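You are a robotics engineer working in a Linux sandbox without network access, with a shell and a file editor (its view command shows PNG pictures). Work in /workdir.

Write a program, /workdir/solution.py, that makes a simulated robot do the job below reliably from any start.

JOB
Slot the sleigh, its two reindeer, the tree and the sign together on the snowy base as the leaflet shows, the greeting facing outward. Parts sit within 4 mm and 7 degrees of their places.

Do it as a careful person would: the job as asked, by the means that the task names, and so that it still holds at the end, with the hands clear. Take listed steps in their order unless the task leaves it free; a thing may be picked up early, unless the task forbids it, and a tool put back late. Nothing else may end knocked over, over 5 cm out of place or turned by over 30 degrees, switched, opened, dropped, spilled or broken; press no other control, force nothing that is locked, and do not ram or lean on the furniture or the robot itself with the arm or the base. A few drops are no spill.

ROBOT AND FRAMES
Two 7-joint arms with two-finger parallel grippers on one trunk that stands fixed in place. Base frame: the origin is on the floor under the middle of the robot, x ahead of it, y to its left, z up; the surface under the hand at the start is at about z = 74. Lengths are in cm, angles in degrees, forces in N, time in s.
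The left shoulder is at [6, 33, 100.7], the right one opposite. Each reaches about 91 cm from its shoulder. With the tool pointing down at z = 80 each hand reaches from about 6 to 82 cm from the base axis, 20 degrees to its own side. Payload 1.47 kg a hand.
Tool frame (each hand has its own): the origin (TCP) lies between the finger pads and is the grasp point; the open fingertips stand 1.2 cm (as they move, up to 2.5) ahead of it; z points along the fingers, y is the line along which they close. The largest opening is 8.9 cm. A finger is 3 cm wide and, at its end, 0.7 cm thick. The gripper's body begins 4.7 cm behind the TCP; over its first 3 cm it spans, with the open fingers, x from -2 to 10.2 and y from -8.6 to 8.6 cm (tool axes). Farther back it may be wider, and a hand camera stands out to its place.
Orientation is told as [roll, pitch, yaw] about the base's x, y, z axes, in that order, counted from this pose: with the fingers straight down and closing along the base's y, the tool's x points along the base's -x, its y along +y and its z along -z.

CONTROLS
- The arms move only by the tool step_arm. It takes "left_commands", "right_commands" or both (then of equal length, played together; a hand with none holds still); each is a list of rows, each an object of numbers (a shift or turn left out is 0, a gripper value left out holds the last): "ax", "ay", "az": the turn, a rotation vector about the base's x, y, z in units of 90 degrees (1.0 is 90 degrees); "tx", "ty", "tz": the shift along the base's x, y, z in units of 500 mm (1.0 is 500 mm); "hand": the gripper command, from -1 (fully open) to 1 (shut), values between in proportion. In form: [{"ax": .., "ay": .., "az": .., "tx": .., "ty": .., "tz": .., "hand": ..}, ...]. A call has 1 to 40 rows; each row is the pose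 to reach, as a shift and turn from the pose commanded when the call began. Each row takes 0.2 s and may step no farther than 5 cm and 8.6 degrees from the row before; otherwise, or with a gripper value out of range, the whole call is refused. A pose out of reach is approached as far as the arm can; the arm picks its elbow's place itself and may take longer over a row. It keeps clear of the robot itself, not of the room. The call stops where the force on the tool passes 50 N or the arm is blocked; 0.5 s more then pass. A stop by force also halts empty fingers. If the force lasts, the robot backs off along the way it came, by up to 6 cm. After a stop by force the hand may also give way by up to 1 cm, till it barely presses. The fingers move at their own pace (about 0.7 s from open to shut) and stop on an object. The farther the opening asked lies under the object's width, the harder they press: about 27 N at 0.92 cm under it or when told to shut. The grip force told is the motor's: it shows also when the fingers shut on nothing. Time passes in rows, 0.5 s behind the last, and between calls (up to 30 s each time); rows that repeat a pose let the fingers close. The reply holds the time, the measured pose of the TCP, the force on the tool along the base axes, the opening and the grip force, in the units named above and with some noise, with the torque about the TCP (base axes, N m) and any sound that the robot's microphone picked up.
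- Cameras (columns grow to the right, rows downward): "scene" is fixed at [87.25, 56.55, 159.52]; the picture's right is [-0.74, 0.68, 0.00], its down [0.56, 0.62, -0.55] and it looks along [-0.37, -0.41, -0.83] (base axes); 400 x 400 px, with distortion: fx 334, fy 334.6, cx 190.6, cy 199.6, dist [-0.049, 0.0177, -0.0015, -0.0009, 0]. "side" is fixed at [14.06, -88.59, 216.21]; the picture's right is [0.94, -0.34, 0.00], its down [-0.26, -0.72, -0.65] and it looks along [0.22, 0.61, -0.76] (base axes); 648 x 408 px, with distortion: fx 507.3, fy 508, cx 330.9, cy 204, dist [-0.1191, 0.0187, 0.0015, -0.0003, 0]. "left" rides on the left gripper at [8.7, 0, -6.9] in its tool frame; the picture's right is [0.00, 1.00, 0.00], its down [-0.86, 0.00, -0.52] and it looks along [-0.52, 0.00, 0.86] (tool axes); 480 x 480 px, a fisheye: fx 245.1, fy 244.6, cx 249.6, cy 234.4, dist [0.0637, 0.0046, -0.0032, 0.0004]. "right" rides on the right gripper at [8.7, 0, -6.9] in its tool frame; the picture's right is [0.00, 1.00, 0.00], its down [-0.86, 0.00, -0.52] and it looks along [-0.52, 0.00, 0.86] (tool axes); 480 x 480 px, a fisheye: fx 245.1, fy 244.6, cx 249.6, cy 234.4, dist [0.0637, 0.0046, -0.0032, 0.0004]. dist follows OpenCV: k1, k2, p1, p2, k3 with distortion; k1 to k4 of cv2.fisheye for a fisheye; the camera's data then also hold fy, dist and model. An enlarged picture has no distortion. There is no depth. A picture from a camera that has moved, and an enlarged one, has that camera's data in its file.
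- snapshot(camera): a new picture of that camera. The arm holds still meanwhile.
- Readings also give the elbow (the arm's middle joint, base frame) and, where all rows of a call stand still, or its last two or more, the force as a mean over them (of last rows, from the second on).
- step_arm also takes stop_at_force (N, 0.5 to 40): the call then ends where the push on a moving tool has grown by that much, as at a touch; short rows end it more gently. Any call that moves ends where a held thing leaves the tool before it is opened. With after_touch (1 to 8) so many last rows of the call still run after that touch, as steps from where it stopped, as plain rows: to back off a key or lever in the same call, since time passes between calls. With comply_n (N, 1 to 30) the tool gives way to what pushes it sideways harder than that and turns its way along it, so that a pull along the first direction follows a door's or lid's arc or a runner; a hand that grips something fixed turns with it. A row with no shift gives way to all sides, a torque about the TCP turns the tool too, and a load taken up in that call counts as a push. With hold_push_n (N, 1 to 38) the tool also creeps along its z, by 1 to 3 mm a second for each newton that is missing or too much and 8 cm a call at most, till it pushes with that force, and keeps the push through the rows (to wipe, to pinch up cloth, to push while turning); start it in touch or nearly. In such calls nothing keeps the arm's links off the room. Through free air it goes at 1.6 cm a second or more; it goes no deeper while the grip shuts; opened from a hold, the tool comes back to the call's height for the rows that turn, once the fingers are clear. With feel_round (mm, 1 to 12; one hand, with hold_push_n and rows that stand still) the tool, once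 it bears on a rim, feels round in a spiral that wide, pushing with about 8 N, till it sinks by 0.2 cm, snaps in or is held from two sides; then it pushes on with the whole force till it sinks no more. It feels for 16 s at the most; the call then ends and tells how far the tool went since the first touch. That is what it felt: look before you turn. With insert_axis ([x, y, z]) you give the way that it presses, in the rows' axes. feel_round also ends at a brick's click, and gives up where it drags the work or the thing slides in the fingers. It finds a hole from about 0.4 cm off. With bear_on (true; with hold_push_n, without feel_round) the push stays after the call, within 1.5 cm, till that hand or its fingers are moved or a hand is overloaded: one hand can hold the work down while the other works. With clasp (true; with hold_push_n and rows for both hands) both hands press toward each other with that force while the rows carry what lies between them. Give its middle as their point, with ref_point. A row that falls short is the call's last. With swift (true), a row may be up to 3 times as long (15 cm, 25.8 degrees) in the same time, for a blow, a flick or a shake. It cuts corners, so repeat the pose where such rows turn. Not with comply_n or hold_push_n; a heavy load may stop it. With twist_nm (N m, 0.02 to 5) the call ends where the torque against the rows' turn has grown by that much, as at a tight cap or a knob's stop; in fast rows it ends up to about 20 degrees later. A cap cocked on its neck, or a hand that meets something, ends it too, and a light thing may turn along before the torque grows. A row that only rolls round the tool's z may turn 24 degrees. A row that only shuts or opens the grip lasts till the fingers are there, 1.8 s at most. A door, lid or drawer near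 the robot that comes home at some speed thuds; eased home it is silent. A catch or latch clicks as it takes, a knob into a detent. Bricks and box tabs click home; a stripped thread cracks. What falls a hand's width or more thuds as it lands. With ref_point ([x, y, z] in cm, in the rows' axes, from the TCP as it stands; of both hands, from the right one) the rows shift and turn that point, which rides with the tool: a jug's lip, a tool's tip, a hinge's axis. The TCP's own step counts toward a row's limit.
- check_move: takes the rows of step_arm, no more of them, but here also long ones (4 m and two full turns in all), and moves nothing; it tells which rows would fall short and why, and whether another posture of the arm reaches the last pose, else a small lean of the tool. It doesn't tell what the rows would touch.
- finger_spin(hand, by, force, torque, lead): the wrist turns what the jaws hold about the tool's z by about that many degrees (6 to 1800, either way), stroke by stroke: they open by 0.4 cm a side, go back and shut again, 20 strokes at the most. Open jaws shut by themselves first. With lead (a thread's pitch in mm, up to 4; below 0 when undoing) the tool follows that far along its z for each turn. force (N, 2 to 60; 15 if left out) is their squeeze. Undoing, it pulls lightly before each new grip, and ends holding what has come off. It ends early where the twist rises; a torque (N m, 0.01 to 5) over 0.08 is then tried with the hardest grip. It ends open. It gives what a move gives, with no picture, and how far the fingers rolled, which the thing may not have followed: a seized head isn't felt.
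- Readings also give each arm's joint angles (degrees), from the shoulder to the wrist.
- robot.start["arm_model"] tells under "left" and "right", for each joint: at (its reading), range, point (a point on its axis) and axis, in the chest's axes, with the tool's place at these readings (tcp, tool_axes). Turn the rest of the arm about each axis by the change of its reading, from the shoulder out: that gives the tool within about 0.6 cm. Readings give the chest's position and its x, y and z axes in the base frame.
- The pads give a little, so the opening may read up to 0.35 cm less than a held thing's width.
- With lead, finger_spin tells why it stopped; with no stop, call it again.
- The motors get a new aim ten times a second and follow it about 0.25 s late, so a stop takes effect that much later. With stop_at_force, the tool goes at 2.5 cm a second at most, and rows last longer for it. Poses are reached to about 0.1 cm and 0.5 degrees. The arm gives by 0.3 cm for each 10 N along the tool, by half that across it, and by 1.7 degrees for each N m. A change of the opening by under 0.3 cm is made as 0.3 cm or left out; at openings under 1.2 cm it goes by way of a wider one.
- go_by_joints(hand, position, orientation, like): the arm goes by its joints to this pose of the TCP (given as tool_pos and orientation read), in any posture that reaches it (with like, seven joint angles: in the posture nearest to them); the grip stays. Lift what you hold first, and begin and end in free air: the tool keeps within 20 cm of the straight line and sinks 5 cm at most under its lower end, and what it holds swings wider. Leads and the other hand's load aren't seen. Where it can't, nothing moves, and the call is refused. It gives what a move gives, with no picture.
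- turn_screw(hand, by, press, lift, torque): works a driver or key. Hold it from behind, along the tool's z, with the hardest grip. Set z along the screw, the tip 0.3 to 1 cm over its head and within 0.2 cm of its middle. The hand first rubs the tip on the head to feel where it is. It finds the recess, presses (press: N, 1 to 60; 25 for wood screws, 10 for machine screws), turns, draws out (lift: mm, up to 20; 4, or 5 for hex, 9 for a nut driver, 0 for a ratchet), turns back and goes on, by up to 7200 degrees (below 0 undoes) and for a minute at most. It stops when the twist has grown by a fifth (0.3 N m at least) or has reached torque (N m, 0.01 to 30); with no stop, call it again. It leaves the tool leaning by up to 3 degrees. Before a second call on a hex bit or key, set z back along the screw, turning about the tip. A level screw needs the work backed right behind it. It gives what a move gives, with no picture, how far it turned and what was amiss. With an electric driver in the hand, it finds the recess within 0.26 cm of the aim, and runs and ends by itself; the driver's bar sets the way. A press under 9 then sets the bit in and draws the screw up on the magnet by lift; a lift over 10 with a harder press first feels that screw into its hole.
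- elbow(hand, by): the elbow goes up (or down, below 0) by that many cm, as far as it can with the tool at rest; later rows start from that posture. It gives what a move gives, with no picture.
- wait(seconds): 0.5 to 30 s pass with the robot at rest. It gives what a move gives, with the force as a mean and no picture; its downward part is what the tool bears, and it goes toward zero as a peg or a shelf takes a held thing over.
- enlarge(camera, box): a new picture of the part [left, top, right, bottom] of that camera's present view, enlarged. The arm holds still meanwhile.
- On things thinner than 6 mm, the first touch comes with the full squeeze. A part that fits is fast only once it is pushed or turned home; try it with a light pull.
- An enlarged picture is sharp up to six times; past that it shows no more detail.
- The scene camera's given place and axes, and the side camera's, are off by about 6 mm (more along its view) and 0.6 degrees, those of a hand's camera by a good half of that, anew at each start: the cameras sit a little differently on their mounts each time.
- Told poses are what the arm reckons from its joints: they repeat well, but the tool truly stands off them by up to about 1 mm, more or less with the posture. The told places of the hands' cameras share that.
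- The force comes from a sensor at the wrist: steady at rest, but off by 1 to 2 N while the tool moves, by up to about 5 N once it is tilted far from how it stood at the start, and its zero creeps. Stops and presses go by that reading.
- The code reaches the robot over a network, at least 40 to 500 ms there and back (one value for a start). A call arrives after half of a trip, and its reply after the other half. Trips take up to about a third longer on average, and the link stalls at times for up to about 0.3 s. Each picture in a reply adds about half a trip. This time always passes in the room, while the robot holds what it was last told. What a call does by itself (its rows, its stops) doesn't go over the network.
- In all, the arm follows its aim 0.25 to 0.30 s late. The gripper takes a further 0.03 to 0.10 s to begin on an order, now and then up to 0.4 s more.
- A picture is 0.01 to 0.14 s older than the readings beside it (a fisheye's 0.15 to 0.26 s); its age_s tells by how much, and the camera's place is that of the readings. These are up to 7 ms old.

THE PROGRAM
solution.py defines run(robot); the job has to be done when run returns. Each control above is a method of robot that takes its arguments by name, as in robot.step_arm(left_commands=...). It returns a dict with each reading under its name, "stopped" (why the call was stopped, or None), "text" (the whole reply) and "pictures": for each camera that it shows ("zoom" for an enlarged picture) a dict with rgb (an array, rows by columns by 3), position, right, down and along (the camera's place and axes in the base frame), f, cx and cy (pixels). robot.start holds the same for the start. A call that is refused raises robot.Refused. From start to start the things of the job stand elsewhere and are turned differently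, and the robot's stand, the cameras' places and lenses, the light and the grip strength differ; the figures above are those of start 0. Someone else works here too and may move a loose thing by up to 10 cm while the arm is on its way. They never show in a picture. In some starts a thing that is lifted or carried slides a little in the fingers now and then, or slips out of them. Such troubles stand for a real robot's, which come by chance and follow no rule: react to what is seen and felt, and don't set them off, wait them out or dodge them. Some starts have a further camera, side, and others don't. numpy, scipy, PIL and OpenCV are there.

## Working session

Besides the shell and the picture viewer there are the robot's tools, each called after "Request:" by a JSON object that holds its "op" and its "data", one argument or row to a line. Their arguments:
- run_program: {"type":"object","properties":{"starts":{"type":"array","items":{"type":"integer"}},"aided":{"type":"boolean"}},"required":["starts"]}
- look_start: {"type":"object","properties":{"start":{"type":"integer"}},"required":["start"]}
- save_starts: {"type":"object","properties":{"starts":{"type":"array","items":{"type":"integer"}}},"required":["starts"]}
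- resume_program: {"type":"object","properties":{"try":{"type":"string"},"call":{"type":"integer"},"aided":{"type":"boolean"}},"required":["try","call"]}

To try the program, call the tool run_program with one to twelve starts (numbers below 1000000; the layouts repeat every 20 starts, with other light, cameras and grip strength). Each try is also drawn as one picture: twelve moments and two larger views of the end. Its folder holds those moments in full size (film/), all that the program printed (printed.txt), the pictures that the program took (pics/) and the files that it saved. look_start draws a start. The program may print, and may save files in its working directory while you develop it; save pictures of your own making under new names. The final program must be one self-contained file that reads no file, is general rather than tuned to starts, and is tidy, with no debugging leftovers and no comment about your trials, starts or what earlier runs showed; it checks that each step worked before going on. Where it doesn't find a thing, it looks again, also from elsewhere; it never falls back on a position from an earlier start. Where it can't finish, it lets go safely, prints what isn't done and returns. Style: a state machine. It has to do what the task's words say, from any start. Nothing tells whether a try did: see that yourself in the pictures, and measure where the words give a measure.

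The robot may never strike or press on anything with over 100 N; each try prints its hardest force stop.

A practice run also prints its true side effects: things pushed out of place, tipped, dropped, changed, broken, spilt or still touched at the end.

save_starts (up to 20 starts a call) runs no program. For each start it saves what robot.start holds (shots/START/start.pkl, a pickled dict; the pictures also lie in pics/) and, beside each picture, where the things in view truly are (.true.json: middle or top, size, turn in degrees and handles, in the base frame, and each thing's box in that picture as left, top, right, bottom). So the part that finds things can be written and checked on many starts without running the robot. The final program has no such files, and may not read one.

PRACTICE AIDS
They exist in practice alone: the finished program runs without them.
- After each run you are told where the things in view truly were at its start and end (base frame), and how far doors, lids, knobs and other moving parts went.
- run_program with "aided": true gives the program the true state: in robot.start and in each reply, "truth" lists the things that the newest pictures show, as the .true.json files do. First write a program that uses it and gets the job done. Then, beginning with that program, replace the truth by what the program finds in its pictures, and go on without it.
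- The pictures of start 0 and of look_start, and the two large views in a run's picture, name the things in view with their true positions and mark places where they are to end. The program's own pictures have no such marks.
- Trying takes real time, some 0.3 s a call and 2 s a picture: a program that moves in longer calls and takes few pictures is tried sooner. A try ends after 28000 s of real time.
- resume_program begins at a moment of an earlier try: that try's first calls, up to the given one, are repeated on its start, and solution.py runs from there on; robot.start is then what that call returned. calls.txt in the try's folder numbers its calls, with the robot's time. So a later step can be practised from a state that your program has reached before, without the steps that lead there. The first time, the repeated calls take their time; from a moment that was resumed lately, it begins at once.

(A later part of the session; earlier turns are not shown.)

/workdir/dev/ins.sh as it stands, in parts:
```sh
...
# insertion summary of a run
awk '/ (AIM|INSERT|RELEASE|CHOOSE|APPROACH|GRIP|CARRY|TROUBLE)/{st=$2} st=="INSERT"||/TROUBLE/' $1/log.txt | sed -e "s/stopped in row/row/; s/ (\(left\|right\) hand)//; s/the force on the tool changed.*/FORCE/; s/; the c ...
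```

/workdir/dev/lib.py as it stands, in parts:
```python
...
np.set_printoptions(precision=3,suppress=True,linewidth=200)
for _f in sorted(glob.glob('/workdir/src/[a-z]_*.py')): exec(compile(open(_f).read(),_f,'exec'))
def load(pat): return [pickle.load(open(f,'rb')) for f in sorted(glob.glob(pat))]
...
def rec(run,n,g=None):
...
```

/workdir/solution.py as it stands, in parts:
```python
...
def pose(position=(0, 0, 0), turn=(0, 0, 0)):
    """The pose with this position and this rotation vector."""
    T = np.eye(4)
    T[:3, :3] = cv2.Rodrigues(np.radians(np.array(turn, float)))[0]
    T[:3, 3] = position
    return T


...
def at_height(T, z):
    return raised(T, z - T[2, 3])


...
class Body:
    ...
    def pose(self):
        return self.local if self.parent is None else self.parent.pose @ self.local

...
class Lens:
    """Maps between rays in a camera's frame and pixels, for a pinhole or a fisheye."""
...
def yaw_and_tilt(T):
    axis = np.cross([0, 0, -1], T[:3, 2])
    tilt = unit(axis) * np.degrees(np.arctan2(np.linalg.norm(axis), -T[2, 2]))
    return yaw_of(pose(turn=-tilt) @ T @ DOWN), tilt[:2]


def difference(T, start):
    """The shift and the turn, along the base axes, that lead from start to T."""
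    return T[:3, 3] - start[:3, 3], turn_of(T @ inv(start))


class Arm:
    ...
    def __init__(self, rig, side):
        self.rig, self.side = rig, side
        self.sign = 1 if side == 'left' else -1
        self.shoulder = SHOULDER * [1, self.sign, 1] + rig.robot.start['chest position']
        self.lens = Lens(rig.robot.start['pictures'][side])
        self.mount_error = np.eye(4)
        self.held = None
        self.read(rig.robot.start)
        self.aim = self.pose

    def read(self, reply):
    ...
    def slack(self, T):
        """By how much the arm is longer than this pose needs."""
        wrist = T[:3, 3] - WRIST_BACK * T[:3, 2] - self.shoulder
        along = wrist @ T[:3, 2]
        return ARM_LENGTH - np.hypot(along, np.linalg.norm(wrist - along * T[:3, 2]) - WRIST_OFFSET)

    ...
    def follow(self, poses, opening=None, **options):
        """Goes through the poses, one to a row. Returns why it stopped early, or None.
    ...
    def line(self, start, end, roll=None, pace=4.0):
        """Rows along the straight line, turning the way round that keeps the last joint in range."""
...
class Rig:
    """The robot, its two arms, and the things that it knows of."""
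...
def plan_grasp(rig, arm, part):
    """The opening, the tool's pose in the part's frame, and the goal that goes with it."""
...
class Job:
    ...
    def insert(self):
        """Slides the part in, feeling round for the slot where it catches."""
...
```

View /workdir/tmp/s1.png

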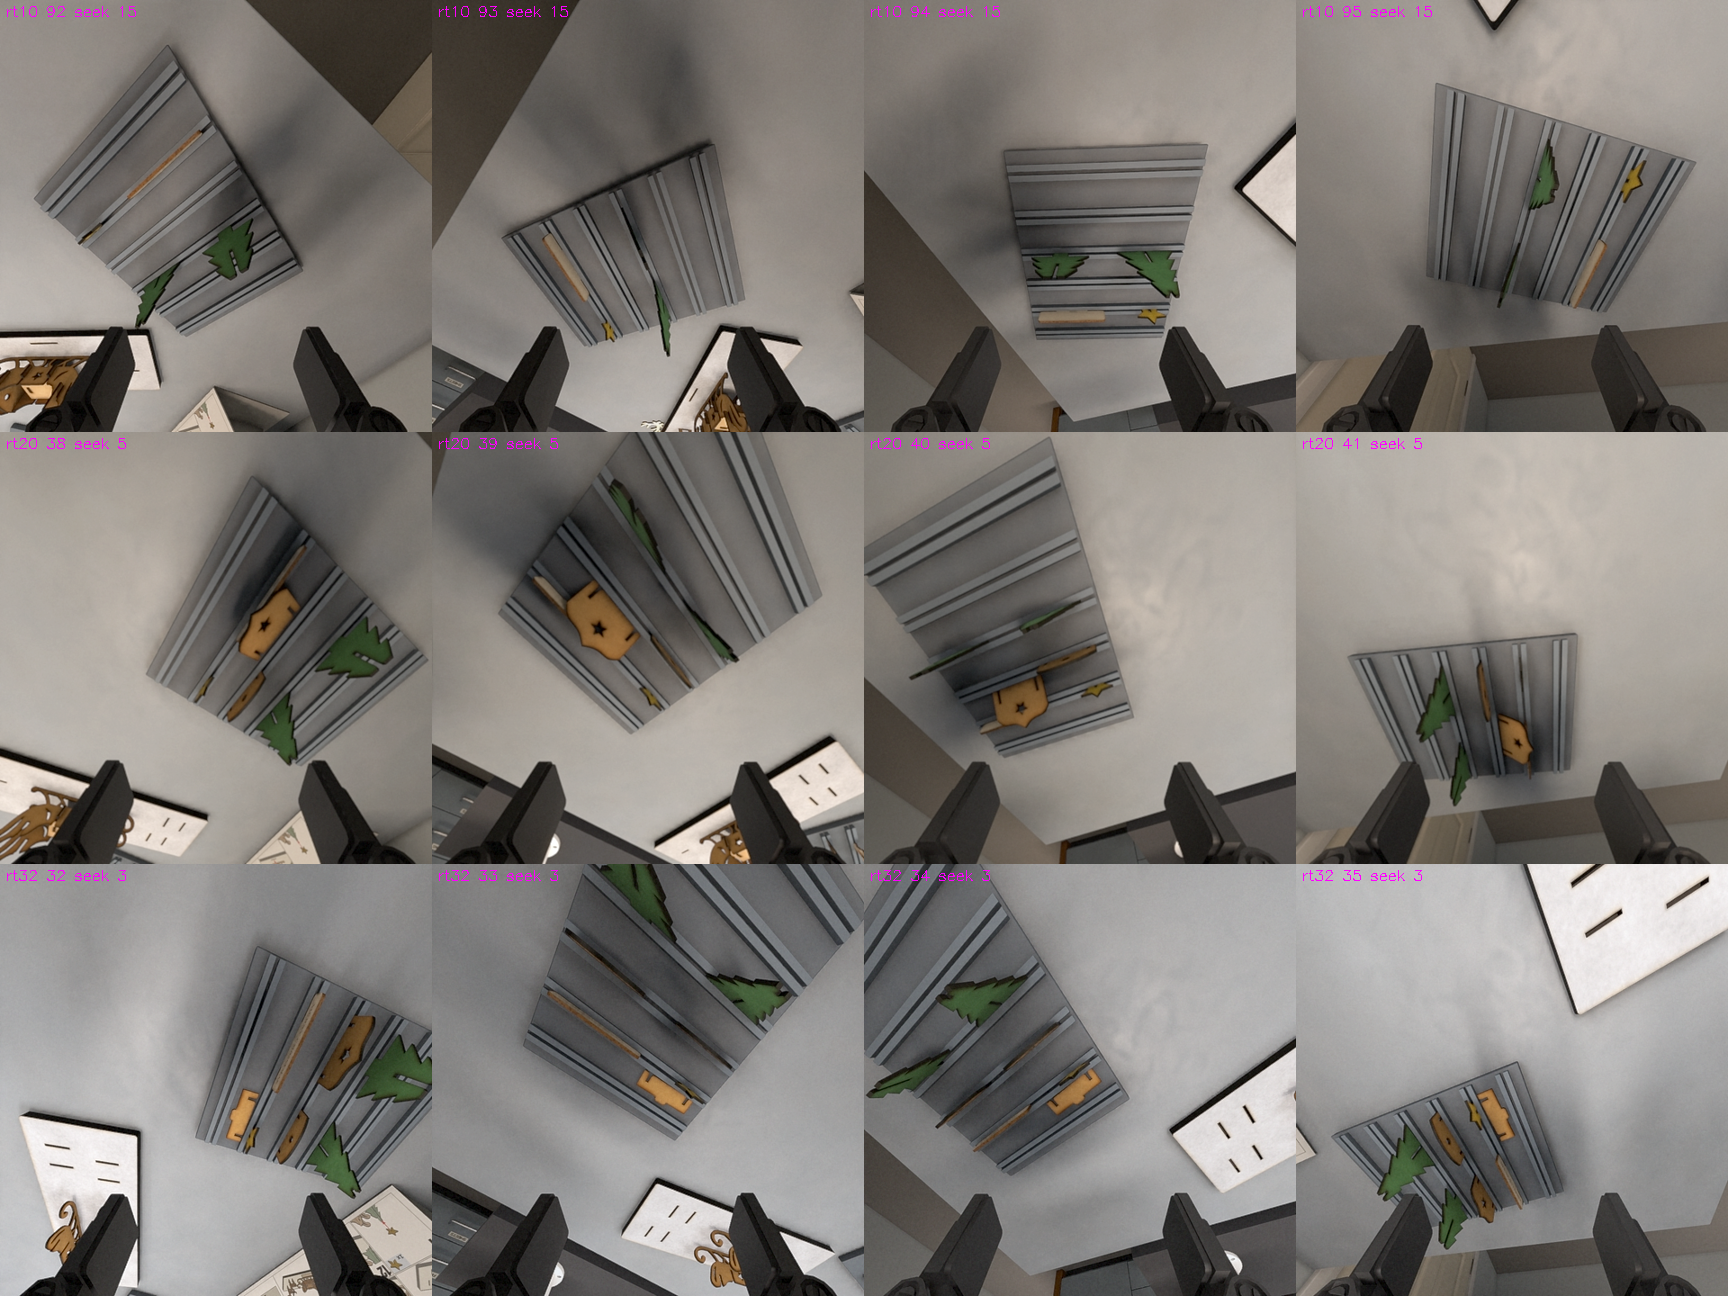

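View /workdir/tmp/s.png

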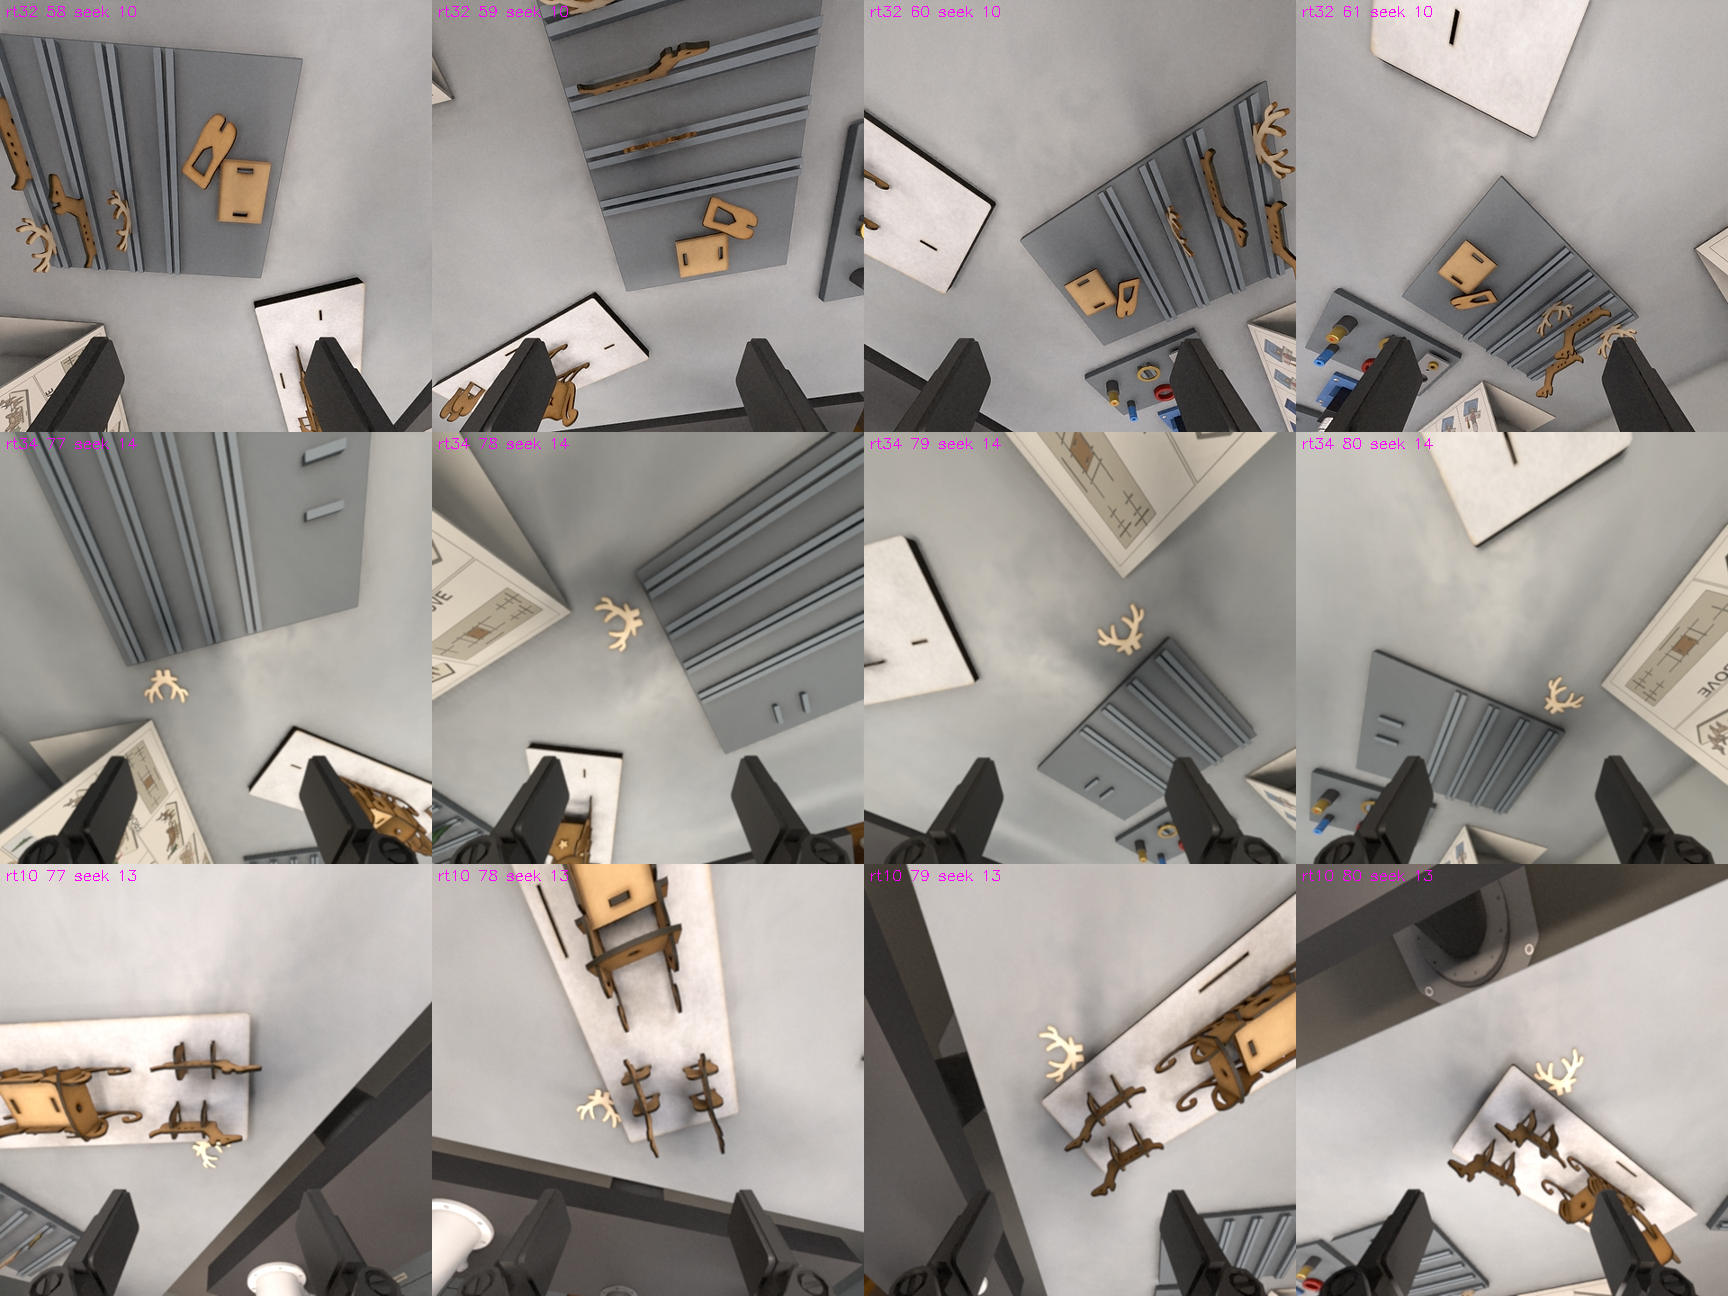

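```bash
cd /workdir; f(){ sed -n "$2" runs/012_start$1/log.txt | sed -e 's/; the commanded.*//; s/the force on the tool changed by as much as was asked/FORCE/; s/ sp \[[^]]*\]//' | tr -s ' ' | cut -c1-200; echo; }; f 22 '196,231p;268,281p'; f 27 '250,262p'; f 31 '276,285p'; f 29 '212,227p'
```

```text
 261.9 TRUE bearer [ 0.1 0. -0. ] [47.2, 5.3, 78.9] -96.0 90 [77.7, 80.0] model 77.8 80.1
 261.9 fit [32] base 5 x [ 0.02 -0. -0. 0.01] share 0.95 1235 sup [0.96 0.96 0.97 0.97] 0.1s
 261.9 fit [32] bearer 1 x [-0.01 0.01 0.02 0.92 -0.05 0.16] share 0.96 113 sup [1. 0.96 0.96 0.95 0.97 0.96] 0.0s
 261.9 CHOOSE ('bearer', 3)
 261.9 APPROACH ('seat', 4)
 267.2 left 16 [34.03 50.03 99.94] j7 70 w 1.29 F [ 0.1 -0.2 -0.2] 
 271.0 right 16 [ 51.23 -19.45 89.89] j7 34 w 6.79 F [0. 0.3 0.1] 
 271.0 TRUE seat [ 0.6 -0.1 0. ] [51.8, -15.6, 76.3] -100.0 0 [76.1, 76.4] model 76.1 76.4
 271.0 fit [33] right rack 10 x [ 0.51 -0.11 0.02 -0.3 ] share 0.98 697 sup [0.97 0.99 0.99 0.99] 0.1s
 271.0 fit [33] seat 1 x [-0.01 0. ] share 0.99 282 sup [0.99 0.98] 0.0s
 271.0 GRIP ('seat', 4)
 273.6 right 9 [ 51.75 -15.56 80.07] j7 51 w 6.79 F [0.3 0.1 0.2] 
 276.1 right 9 {'stop_at_force': 5} [ 51.79 -15.54 77.95] j7 53 w 6.79 F [-0.2 0. 0.2] 
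 277.8 right 1 [ 51.79 -15.53 77.98] j7 53 w 5.6 F [-0.2 0. 0.4] 
 279.4 right 5 [ 51.78 -15.51 79.48] j7 52 w 5.6 F [0.2 0. 0.1] 
 279.4 CARRY ('seat', 4)
 284.8 right 24 [45.23 5.58 89.89] j7 -15 w 5.6 F [0. 0.1 0.1] 
 284.8 TRUE seat [-0. 0. 0.] [45.2, 5.6, 88.2] -6.0 0 [88.1, 88.4] model 88.0 88.3
 284.8 fit [34] base 5 x [-0.07 -0.1 -0.04 -0.23] share 0.98 1255 sup [0.98 0.98 0.99 1. ] 0.1s
 284.8 AIM ('seat', 4)
 286.8 right 6 [45.18 5.48 83.7 ] j7 -12 w 5.6 F [-0.3 0.1 -0.3] err [ 0.4 -0.3 21.9] [-0.1 0.1 0.1] 
 286.8 TRUE seat [0. 0. 0.1] [45.2, 5.5, 82.1] -6.0 0 [81.9, 82.2] model 81.8 82.2
 286.8 fit [35] base 5 x [0.01 0.01 0.03 0. ] share 0.96 822 sup [0.97 0.96 0.94 0.97] 0.1s
 286.8 fit [35] seat 1 x [-0.01 -0.1 -0.09] share 0.72 218 sup [0.58 0.81 0.85] 0.0s
 286.8 INSERT ('seat', 4)
 289.6 right 15 {'stop_at_force': 7} [45.18 5.7 82.72] j7 -11 w 5.6 F [-0.3 0.3 0.9] err [-0.1 0.9 11.9] [-0.1 0.1 -0. ] ['stopped in row 10 (right hand): FORCE
 306.8 right 2 {'hold_push_n': 10, 'feel_round': 3, 'insert_axis': [0, 0, -1]} [45.34 5.78 82.43] j7 -10 w 5.6 F [3.6 0.2 8.5] err [1.4 2.1 9. ] [ 0.7 0.2 -2.7] ['the right tool went since the first t
 309.9 right 11 {'stop_at_force': 7} [45.34 5.92 81.72] j7 -10 w 5.6 F [-0.5 -0.2 1.4] err [1.6 3.2 1.9] [-0.2 -0.8 -1. ] ['stopped in row 11 (right hand): FORCE
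 309.9 RELEASE ('seat', 4)
 310.9 right 1 [45.34 5.93 81.71] j7 -10 w 6.75 F [0. 0.2 0.3] 
 313.5 right 10 [38.42 6.73 89.77] j7 -9 w 6.75 F [0.2 0.1 0.2] 
 313.5 TRUE seat [0.2 0.1 0.6] [45.4, 5.6, 80.4] -7.0 14 [79.7, 81.1] model 79.7 80.0
 313.5 fit [36] base 6 x [-0.12 0.01 0. 0.09] share 0.87 1174 sup [0.82 0.9 0.89 0.94] 0.2s
 313.5 fit [36] seat 1 x [0.05 0.02 0.06 0.7 3.28 0.36] share 0.18 110 sup [0.18 0.22 0.15 0.24 0.16 0.18] 0.0s
 313.5 fit [36] seat 1 x [ 0.08 0.01 0.97 4.52 1.48 -0.95] share 0.52 179 sup [0.32 0.82 0.59 0.75 0.41 0.36] 0.0s
 313.5 SEEK ('seat', 4)
 366.4 left 1 [40.13 6.1 84.84] j7 124 w 1.29 F [0.2 0. 0. ] 
 368.6 left 8 [33.2 6.79 89.97] j7 126 w 1.29 F [0.1 0.1 0. ] 
 368.6 TRUE backrest [ 0.1 -0. 0. ] [40.1, 6.0, 82.1] -95.0 90 [79.3, 84.9] model 79.3 84.8
 368.6 fit [45] base 6 x [ 0.06 -0.02 0.07 -0. ] share 0.82 1199 sup [0.78 0.88 0.79 0.91] 0.1s
 368.6 fit [45] backrest 1 x [ 0. -0.01 -0.03 0.52 -0.65 0.36] share 0.92 177 sup [0.98 0.89 0.9 0.87 0.97 0.95] 0.0s
 368.6 CHOOSE ('backrest', 5)
 368.6 DRAW_BASE ('dashboard', 6)
 375.5 left 17 [45.92 12.58 89.99] j7 21 w 1.29 F [0.1 0.1 0. ] 
 375.5 fit [46] base 6 x [ 0. -0.05 -0.13 0.01] share 0.81 1100 sup [0.82 0.88 0.81 0.91] 0.1s
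 377.8 left 7 [45.38 8.03 84.41] j7 27 w 1.29 F [ 0. 0. -0.1] 
 379.7 left 14 {'stop_at_force': 5} [45.45 8.01 83.39] j7 27 w 1.29 F [-0.4 0. 0. ] ['stopped in row 7 (left hand): FORCE
 379.7 TROUBLE stopped in row 7 (left hand): FORCE
 379.7 slabs [array([47.57, 5.31, 75.56, -5.49]), array([ 62.63, 49.13, 75.38, -88.9 ]), array([ 60.94, -17.17, 75.32, -100.07])] 24.75
 379.7 GIVE_UP ('dashboard', 6)

 360.3 left 13 [51.82 26.43 90.33] j7 -46 w 1.27 F [ 0.2 -0.5 0.1] 
 360.3 TRUE dashboard [-0. 0. 0.] [56.4, 26.6, 77.3] -99.0 90 [75.3, 79.2] model 75.3 79.3
 360.3 fit [39] left rack 6 x [-0.02 0.01 -0.01 -0.09] share 0.96 982 sup [0.99 0.96 0.98 0.95] 0.1s
 360.3 fit [39] dashboard 1 x [ 0.03 -0.02] share 0.95 176 sup [0.97 0.96] 0.0s
 360.3 GRIP ('dashboard', 6)
 363.4 left 8 [56.22 25.7 82.81] j7 -40 w 1.27 F [ 0.2 -0.3 0.1] 
 366.3 left 10 {'stop_at_force': 5} [56.27 25.71 80.04] j7 -38 w 1.27 F [ 0. -0.4 -0.1] 
 367.6 left 1 [56.25 25.72 80.04] j7 -38 w 0.28 F [-0.4 -0.5 0. ] 
 369.5 left 5 [56.25 25.67 81.53] j7 -39 w 0.28 F [ 0. -0.4 -0.4] 
 369.5 CARRY ('dashboard', 6)
 373.2 left 17 [51.65 5.08 91.98] j7 -9 w 0.28 F [-0.5 -0.5 -0.1] 
 373.2 TROUBLE the left arm did not get there
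 373.2 GIVE_UP ('dashboard', 6)

 368.2 fit [43] dashboard 1 x [ 0.04 -0.02] share 0.97 175 sup [0.96 0.97] 0.0s
 368.2 GRIP ('dashboard', 6)
 370.7 left 8 [62.67 31.17 82.73] j7 -37 w 1.28 F [ 0.4 -0.3 0.3] 
 373.3 left 10 {'stop_at_force': 5} [62.69 31.12 79.96] j7 -36 w 1.28 F [ 0.2 -0.4 0.4] 
 374.4 left 1 [62.69 31.12 79.97] j7 -36 w 0.29 F [-0.3 -0.4 0.4] 
 376.0 left 5 [62.69 31.15 81.5 ] j7 -37 w 0.29 F [ 0.2 -0.6 0.2] 
 376.0 CARRY ('dashboard', 6)
 379.5 left 19 [54.53 7.69 91.97] j7 -6 w 0.29 F [-0.2 -0.8 -0.3] 
 379.5 TROUBLE the left arm did not get there
 379.5 GIVE_UP ('dashboard', 6)

 293.8 right 1 [44.98 1.35 81.53] j7 -22 w 6.76 F [-0.1 -0.2 -0.4] 
 296.4 right 10 [38.03 0.38 89.89] j7 -22 w 6.76 F [ 0. -0.1 -0.2] 
 296.4 TRUE seat [ 0.2 -0. -0. ] [44.9, 1.1, 79.8] 7.0 0 [79.6, 79.9] model 79.7 80.0
 296.4 fit [34] base 6 x [ 0.22 0.01 -0.15 0.38] share 0.94 1155 sup [0.92 0.94 0.96 0.95] 0.2s
 296.4 fit [34] seat 1 x [-0.01 -0.02 0.07 0.98 -0.15 0.01] share 0.75 113 sup [0.73 0.83 0.9 0.78 0.91 0.66] 0.0s
 296.4 CHOOSE ('seat', 4)
 296.4 DRAW_BASE ('backrest', 5)
 305.0 right 26 [ 34.7 -41.09 98.22] j7 75 w 6.76 F [ 0.1 0. -0.3] 
 307.0 right 7 [ 33.96 -50. 99.97] j7 92 w 6.76 F [ 0.1 0. -0.1] 
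 310.9 left 16 [44.06 8. 89.89] j7 39 w 1.28 F [ 0.3 -0.3 -0.6] 
 310.9 fit [35] base 6 x [-0.03 0. 0.1 -0.04] share 0.95 977 sup [0.96 0.96 0.95 0.96] 0.1s
 313.3 left 7 [44.66 3.56 84.42] j7 37 w 1.28 F [-0.2 -0.5 -0.4] 
 315.7 left 14 {'stop_at_force': 5} [44.55 3.65 82.45] j7 36 w 1.28 F [ 0.5 -0.7 1.3] ['stopped in row 9 (left hand): FORCE
 315.7 TROUBLE stopped in row 9 (left hand): FORCE
 315.7 slabs [array([47.29, 1.45, 75.59, 7.5 ]), array([ 59.46, 45.1 , 75.34, -58.38]), array([ 69.09, -19.97, 75.32, -93.09])] 24.25
 315.7 GIVE_UP ('backrest', 5)
```

```bash
cd /workdir; tail -3 runs/012_start27/calls.txt | cut -c1-1500; ls runs/012_start27/film | tail -2; export PYTHONDONTWRITEBYTECODE=1; cat dev/kin0.py | head -50; python - <<'P'
import pickle
s=pickle.load(open('/workdir/shots/7/start.pkl','rb')); print(s['arm_model']['left'])
P
```

```text
137 367.6 s step_arm
138 369.5 s step_arm
139 373.2 s step_arm
10_327s.png
11_373s.png
class Kin:
    def __init__(s,start,h):
        m=start['arm_model'][h]; C=np.array(start['chest axes']).T; c=np.array(start['chest position'])
        s.q0=np.radians(m['at']); s.lo,s.hi=np.radians(m['range']).T
        s.P=np.array(m['point'])@C.T+c; A=np.array(m['axis'])@C.T; s.A=A/np.linalg.norm(A,axis=1)[:,None]
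        u,_,v=np.linalg.svd(C@np.array(m['tool_axes']).T); s.T0=TT(u@v,C@np.array(m['tcp'])+c)
        s.K=np.array([[[0,-a[2],a[1]],[a[2],0,-a[0]],[-a[1],a[0],0]] for a in s.A]); s.K2=s.K@s.K
    def fk(s,q):
        d=q-s.q0; Rs=np.eye(3)+np.sin(d)[:,None,None]*s.K+(1-np.cos(d))[:,None,None]*s.K2
        R=np.eye(3); t=np.zeros(3); P=np.empty((7,3)); A=np.empty((7,3))
        for i in range(7):
            P[i]=R@s.P[i]+t; A[i]=R@s.A[i]; R=R@Rs[i]; t=P[i]-R@s.P[i]
        return TT(R,t)@s.T0,P,A
    def ik(s,T,q,n=60):
        q=np.array(q,float)
        for i in range(n):
            F,P,A=s.fk(q); e=np.r_[(T[:3,3]-F[:3,3])/30,cv2.Rodrigues(T[:3,:3]@F[:3,:3].T)[0].ravel()]
            if np.abs(e).max()<1e-3: return q
            J=np.r_[np.cross(A,F[:3,3]-P).T/30,A.T]
            dq=J.T@np.linalg.solve(J@J.T+np.eye(6)*2e-3,e); q=np.clip(q+dq*min(1,.4/np.abs(dq).max()),s.lo,s.hi)
        return None
{'at': [39.01, -17.75, -15.03, 121.2, -4.7, 75.96, -154.17], 'range': [[-175.0, 175.0], [-116.0, 118.0], [-175.0, 175.0], [-3.0, 181.0], [-175.0, 175.0], [-95.0, 178.0], [-175.0, 175.0]], 'point': [[6.0, 33.0, 0.0], [6.0, 33.0, 0.0], [-0.94, 38.62, 27.91], [3.67, 36.64, 29.45], [35.55, 21.94, 28.67], [35.55, 21.94, 28.67], [42.4, 18.63, 18.98]], 'axis': [[0.0, 0.0, -1.0], [0.6294, 0.7771, 0.0], [0.2369, -0.1919, -0.9524], [0.4159, 0.906, -0.0791], [-0.8737, 0.4222, 0.2416], [0.4352, 0.9003, 0.0005], [-0.0011, 0.0, 1.0]], 'slides': [False, False, False, False, False, False, False], 'tcp': [42.42, 18.63, 4.0], 'tool_axes': [[-1.0, -0.0006, -0.0011], [-0.0006, 1.0, 0.0], [0.0011, 0.0, -1.0]]}
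```

View /workdir/runs/012_start27/film.png

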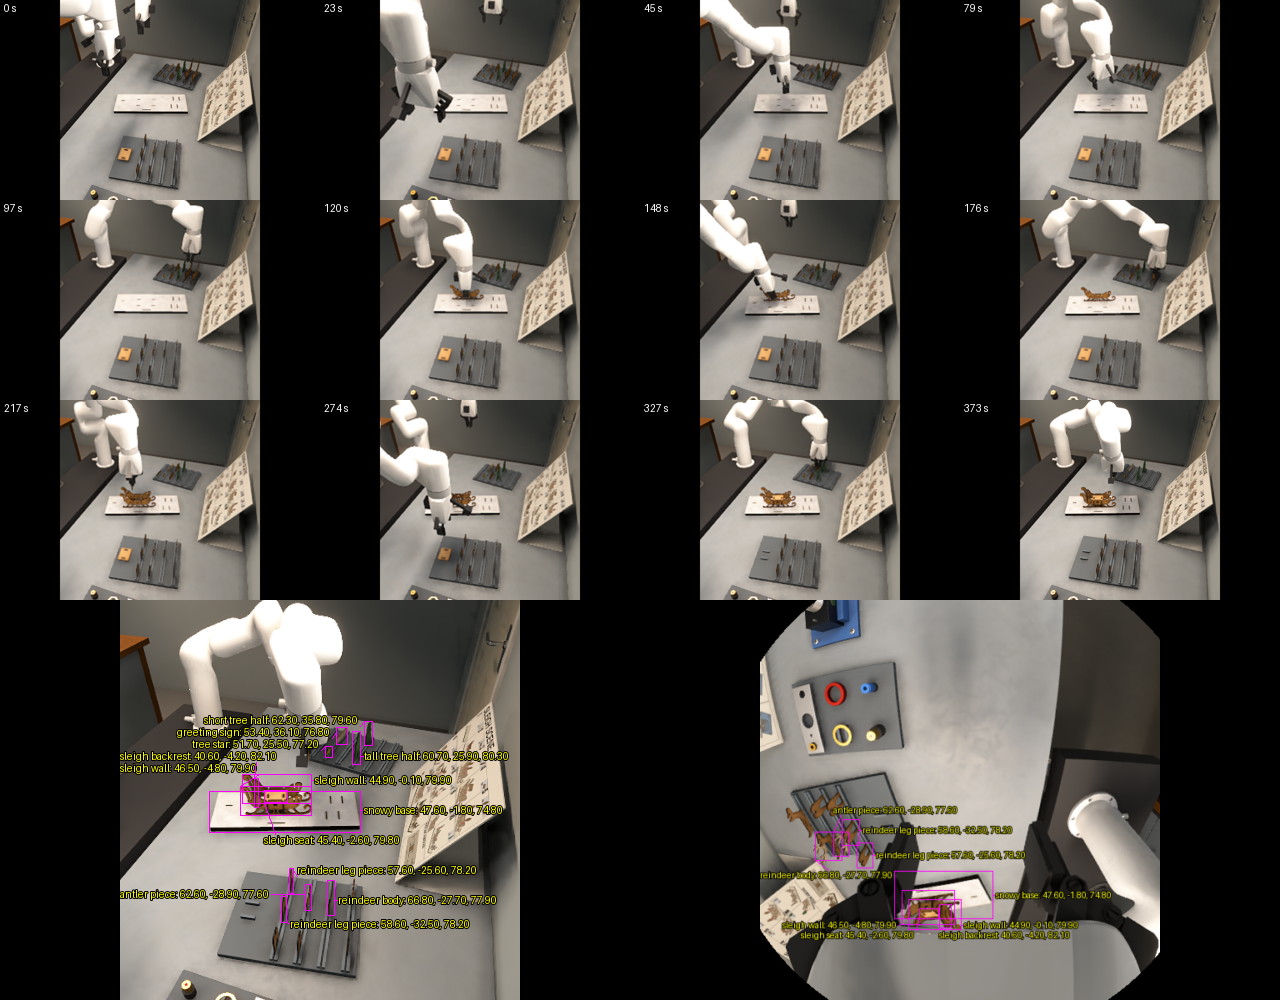

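```bash
cd /workdir; export PYTHONDONTWRITEBYTECODE=1; python - <<'P'
import sys; sys.path.insert(0,'dev')
from lib import *
g,v=rec('012_start27',39); p=g.parts[6]; arm=g.arms['left']
o,G,goal=plan_grasp(g,arm,p); T=at_height(g.base.pose@goal@G,92); print(T, arm.slack(T), yaw_and_tilt(T))
open('dev/x2.py','w').write('''
def run(robot):
    g=Rig(robot); arm=g.arms['left']; T=np.array(%s)
    print(robot.start['left_joint angles'],arm.slack(arm.pose))
    up=at_height(arm.pose,92); poses=arm.line(arm.pose,up,pace=3)+arm.line(up,T,arm.roll)
    rows=[dict(zip(('tx','ty','tz','ax','ay','az'),map(float,np.r_[d/50,w/90]))) for d,w in (difference(P,arm.pose) for P in poses)]
    r=robot.check_move(left_commands=rows); print({k:v for k,v in r.items() if not k.startswith(('left','right'))})
    for P in poses:
        arm.follow([P]); r=robot.wait(seconds=.5); print(P[:3,3],arm.pose[:3,3],round(arm.slack(P),1),r['left_joint angles'],r['left_elbow'])
'''%T.tolist())
P
python - <<'P'
import glob
s='\n\n'.join(open(f).read() for f in sorted(glob.glob('/workdir/src/[a-z]_*.py')))
s=s.replace("self.lens = Lens(rig.robot.start['pictures'][side])","self.lens=None")
open('/workdir/solution.py','w').write(s+'\nnp.set_printoptions(precision=1,suppress=True)\n'+open('/workdir/dev/x2.py').read())
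P
```

```text
[[ 0.276 -0.95  -0.147 50.181]
 [-0.839 -0.313  0.446 -1.921]
 [-0.469  0.    -0.883 92.   ]
 [ 0.     0.     0.     1.   ]] 3.2660302500383196 (108.23834905679107, array([26.593,  8.763]))
```

Request:
{"op": "resume_program", "data": {
  "try": "012_start27",
  "call": 138
}}

```text
start 27: the program crashed; ended at 406 s after 30 calls; force stops 0; side effects: sl dash is still touched; picture: runs/013_start27/film.png
truly, at the start (base frame, cm): snowy base middle [51.3, 0.7, 74.8], turned 17.0 degrees; sleigh wall middle [65.8, 30.0, 80.5], turned -99.0 degrees; seat bearer middle [49.2, 37.8, 76.5], turned -99.0 degrees; sleigh wall middle [70.2, 29.3, 80.5], turned -99.0 degrees; seat bearer middle [47.7, 27.9, 76.5], turned -99.0 degrees; sleigh backrest middle [57.9, 36.5, 78.1], turned -99.0 degrees; sleigh dashboard middle [56.4, 26.6, 77.3], turned -99.0 degrees; sleigh seat middle [51.6, -33.5, 76.3], turned -82.0 degrees; short tree half middle [62.3, 35.8, 79.6], turned -99.0 degrees; tall tree half middle [60.7, 25.9, 80.3], turned -99.0 degrees; tree star middle [51.7, 25.5, 77.2], turned -99.0 degrees; greeting sign middle [53.4, 36.1, 76.8], turned -99.0 degrees; reindeer body middle [66.8, -27.7, 77.9], turned -82.0 degrees; reindeer leg piece middle [57.6, -25.6, 78.2], turned -82.0 degrees; reindeer leg piece middle [58.6, -32.5, 78.2], turned -82.0 degrees; antler piece middle [62.6, -28.9, 77.6], turned -82.0 degrees
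truly, at the end (base frame, cm): snowy base middle [47.6, -1.8, 74.8], turned 18.0 degrees; sleigh wall middle [44.9, -0.1, 79.9], turned 18.0 degrees; seat bearer middle [43.5, -3.2, 78.9], turned -72.0 degrees; sleigh wall middle [46.5, -4.8, 79.9], turned 18.0 degrees; seat bearer middle [47.3, -2.0, 78.9], turned -72.0 degrees; sleigh backrest middle [40.6, -4.2, 82.1], turned -72.0 degrees; sleigh dashboard middle [51.6, 6.1, 89.3], turned -79.0 degrees; sleigh seat middle [45.4, -2.6, 79.8], turned 19.0 degrees; short tree half middle [62.3, 35.8, 79.6], turned -99.0 degrees; tall tree half middle [60.7, 25.9, 80.3], turned -99.0 degrees; tree star middle [51.7, 25.5, 77.2], turned -99.0 degrees; greeting sign middle [53.4, 36.1, 76.8], turned -99.0 degrees; reindeer body middle [66.8, -27.7, 77.9], turned -82.0 degrees; reindeer leg piece middle [57.6, -25.6, 78.2], turned -82.0 degrees; reindeer leg piece middle [58.6, -32.5, 78.2], turned -82.0 degrees; antler piece middle [62.6, -28.9, 77.6], turned -82.0 degrees
9, 80.3, -46.1] [23.29, 40.3, 123.8]
[56.2 25.7 91.2] [56.2 25.7 91.2] 18.6 [140.7, -32.7, -109.3, 108.2, -57.0, 82.1, -48.0] [22.49, 40.08, 124.41]
[56.2 25.7 92. ] [56.2 25.7 92. ] 18.4 [140.2, -32.1, -108.6, 107.7, -56.4, 82.7, -48.6] [22.22, 40.1, 124.62]
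[55.8 23.7 92. ] [55.8 23.7 91.9] 17.6 [144.2, -33.3, -109.6, 105.7, -55.6, 85.2, -45.2] [23.11, 39.28, 124.21]
[55.2 20.8 92. ] [55.2 20.7 92. ] 16.4 [149.9, -35.1, -111.0, 102.5, -54.5, 88.6, -40.4] [24.38, 38.0, 123.59]
[54.5 17.8 92. ] [54.5 17.8 92. ] 15.0 [156.2, -36.3, -113.4, 98.9, -52.5, 91.0, -36.2] [25.4, 36.3, 123.1]
[53.9 14.8 92. ] [53.8 14.9 92. ] 13.5 [161.8, -38.6, -114.7, 94.9, -51.7, 94.2, -31.5] [26.51, 34.68, 122.2]
[53.1 11.4 92. ] [53.  11.4 92. ] 11.6 [168.6, -41.7, -116.3, 89.3, -50.7, 98.0, -26.2] [27.72, 32.6, 121.0]
[52.5  8.4 92. ] [52.5  8.4 92. ] 9.9 [174.4, -44.4, -117.6, 84.1, -50.1, 100.9, -21.8] [28.59, 30.6, 119.91]
[51.8  5.5 92. ] [51.8  5.5 92. ] 8.1 [175.5, -60.6, -100.0, 75.9, -64.7, 115.5, -11.8] [32.31, 29.9, 114.28]
[51.2  2.5 92. ] [51.8  5.2 92. ] 6.2 [175.4, -65.8, -93.6, 75.0, -70.3, 120.1, -10.0] [33.2, 29.9, 112.4]
Traceback (most recent call last):
  File "solution.py", line 892, in call
    reply = getattr(self.robot, control)(**arguments)
Refused: row 1 steps farther than a row can; nothing moved

The above exception was the direct cause of the following exception:

Traceback (most recent call last):
  File "solution.py", line 1483, in run
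    arm.follow([P]); r=robot.wait(seconds=.5); print(P[:3,3],arm.pose[:3,3],round(arm.slack(P),1),r['left_joint angles'],r['left_elbow'])
    ~~~~~~~~~~^^^^^
  File "solution.py", line 804, in follow
    stopped = self.step(rows, **options)
  File "solution.py", line 783, in step
    stopped = self.rig.call('step_arm', **{self.side + '_commands': rows}, **options)['stopped']
              ~~~~~~~~~~~~~^^^^^^^^^^^^^^^^^^^^^^^^^^^^^^^^^^^^^^^^^^^^^^^^^^^^^^^^^^
  File "solution.py", line 894, in call
    raise Trouble(str(refusal)) from refusal
<run_path>.Trouble: row 1 steps farther than a row can; nothing moved
```

```bash
cd /workdir; head -8 runs/013_start27/printed.txt | cut -c1-1500; python - <<'P'
import pickle
for i in range(20):
    s=pickle.load(open(f'/workdir/shots/{i}/start.pkl','rb')); print(i,s['left_joint angles'],s['right_joint angles'])
print(s['arm_model']['right'])
P
```

```text
[146.4, -41.8, -118.0, 111.5, -66.5, 76.0, -39.6] 20.30235833688753
{'stopped': None, 'text': 'left hand would fall short: row 14, 15, 16 (row 14: joint 1 at its end (1 is at the shoulder); short by 2.8 cm and 3.0 degrees; another posture of the arm reaches the last pose)', 'pictures': {}}
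[56.2 25.7 82.7] [56.2 25.7 82.7] 20.2 [145.6, -40.7, -116.8, 111.4, -65.5, 76.7, -40.5] [25.88, 40.9, 121.39]
[56.2 25.7 85. ] [56.2 25.7 85. ] 19.9 [144.7, -37.7, -115.4, 110.9, -62.5, 77.5, -42.8] [24.81, 40.51, 122.5]
[56.2 25.7 87. ] [56.2 25.7 87. ] 19.6 [143.3, -36.0, -113.3, 110.3, -60.6, 78.9, -44.4] [24.0, 40.41, 123.21]
[56.2 25.7 88.9] [56.2 25.7 88.9] 19.2 [142.0, -34.4, -111.5, 109.5, -58.9, 80.3, -46.1] [23.29, 40.3, 123.8]
[56.2 25.7 91.2] [56.2 25.7 91.2] 18.6 [140.7, -32.7, -109.3, 108.2, -57.0, 82.1, -48.0] [22.49, 40.08, 124.41]
[56.2 25.7 92. ] [56.2 25.7 92. ] 18.4 [140.2, -32.1, -108.6, 107.7, -56.4, 82.7, -48.6] [22.22, 40.1, 124.62]
0 [-65.5, -31.0, 43.9, 116.4, 20.9, 86.9, 152.8] [26.4, 3.1, 9.2, 108.0, -0.5, 68.9, -144.2]
1 [26.9, -5.9, 2.1, 117.8, 0.3, 68.0, -151.1] [-73.8, -26.1, 56.9, 121.1, 22.4, 75.0, 154.1]
2 [-10.5, -20.0, -37.6, 115.9, -12.3, 80.4, 135.6] [30.6, -4.6, 0.1, 108.9, 0.0, 75.8, -149.4]
3 [39.3, -14.8, -14.3, 123.0, -3.8, 71.4, -153.3] [85.1, -24.1, -50.5, 116.3, -18.7, 80.1, -139.4]
4 [70.9, -14.7, -40.1, 117.2, -9.8, 74.3, -145.6] [85.7, -46.2, -49.0, 116.0, -33.3, 97.0, -137.4]
5 [61.5, -26.2, -23.1, 120.1, -10.1, 84.1, -138.8] [103.1, -32.2, -86.0, 106.2, -32.7, 78.4, -154.8]
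6 [-18.8, -17.6, -27.5, 117.9, -8.2, 77.9, 136.5] [-12.3, 8.0, -24.6, 98.5, 3.5, 74.3, 142.4]
7 [39.0, -17.8, -15.0, 121.2, -4.7, 76.0, -154.2] [85.6, -22.5, -50.6, 114.1, -17.4, 81.0, -139.9]
8 [64.3, -20.3, -40.9, 112.9, -13.2, 82.9, -153.1] [-61.9, 33.8, 89.3, 105.5, -34.8, 76.8, -143.7]
9 [70.5, -48.1, -37.8, 124.1, -27.3, 96.5, -140.2] [36.0, -8.8, 4.1, 106.0, 0.6, 82.8, -140.0]
10 [71.3, -29.8, -56.2, 118.8, -24.8, 79.9, -156.3] [54.7, -9.9, -25.2, 116.2, -4.4, 72.9, -148.9]
11 [-45.0, -14.5, -3.1, 126.1, -0.8, 68.3, 132.3] [-40.0, 7.3, 2.7, 96.8, -0.4, 75.8, 142.8]
12 [53.3, -31.2, -42.0, 127.9, -20.8, 77.2, -159.4] [5.4, 9.0, 23.7, 97.2, -3.7, 74.6, -150.3]
13 [-84.6, -19.2, 68.3, 119.9, 19.3, 68.6, 155.4] [40.9, -12.5, -2.2, 110.8, -0.5, 81.6, -141.2]
14 [39.5, -10.5, -13.1, 124.8, -2.6, 65.5, -152.2] [-21.0, -15.5, -25.3, 128.2, -7.1, 66.0, 137.5]
15 [39.4, -14.4, -14.1, 122.6, -3.7, 71.4, -153.1] [-66.6, 29.5, 92.4, 108.1, -30.5, 75.4, -145.4]
16 [-86.8, -21.8, 67.3, 119.8, 21.3, 70.3, 151.3] [27.7, -1.3, 5.1, 105.5, 0.1, 75.8, -147.2]
17 [78.0, -26.0, -53.4, 124.7, -21.7, 72.9, -145.8] [-69.3, 28.2, 89.3, 103.5, -28.9, 77.8, -153.5]
18 [82.6, -44.1, -45.4, 121.7, -29.8, 92.1, -134.6] [30.0, -5.4, -0.4, 115.5, -0.1, 70.0, -150.4]
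19 [39.8, -9.6, -12.6, 122.5, -2.3, 66.9, -151.5] [82.2, -25.6, -49.0, 119.8, -19.5, 78.2, -139.8]
{'at': [82.15, -25.57, -49.03, 119.83, -19.49, 78.23, -139.83], 'range': [[-175.0, 175.0], [-116.0, 118.0], [-175.0, 175.0], [-3.0, 181.0], [-175.0, 175.0], [-95.0, 178.0], [-175.0, 175.0]], 'point': [[6.0, -33.0, 0.0], [6.0, -33.0, 0.0], [4.27, -45.53, 26.43], [8.62, -42.99, 27.92], [37.05, -22.38, 28.11], [37.05, -22.38, 28.11], [42.87, -17.47, 18.41]], 'axis': [[0.0, 0.0, 1.0], [-0.9906, 0.1365, 0.0], [-0.0589, -0.4275, 0.9021], [-0.5565, 0.7643, 0.3259], [0.7482, 0.6315, -0.2033], [-0.6451, 0.7641, -0.0008], [0.001, -0.0002, -1.0]], 'slides': [False, False, False, False, False, False, False], 'tcp': [42.88, -17.48, 3.43], 'tool_axes': [[-1.0, 0.0, -0.001], [0.0, 1.0, -0.0002], [0.001, -0.0002, -1.0]]}
```

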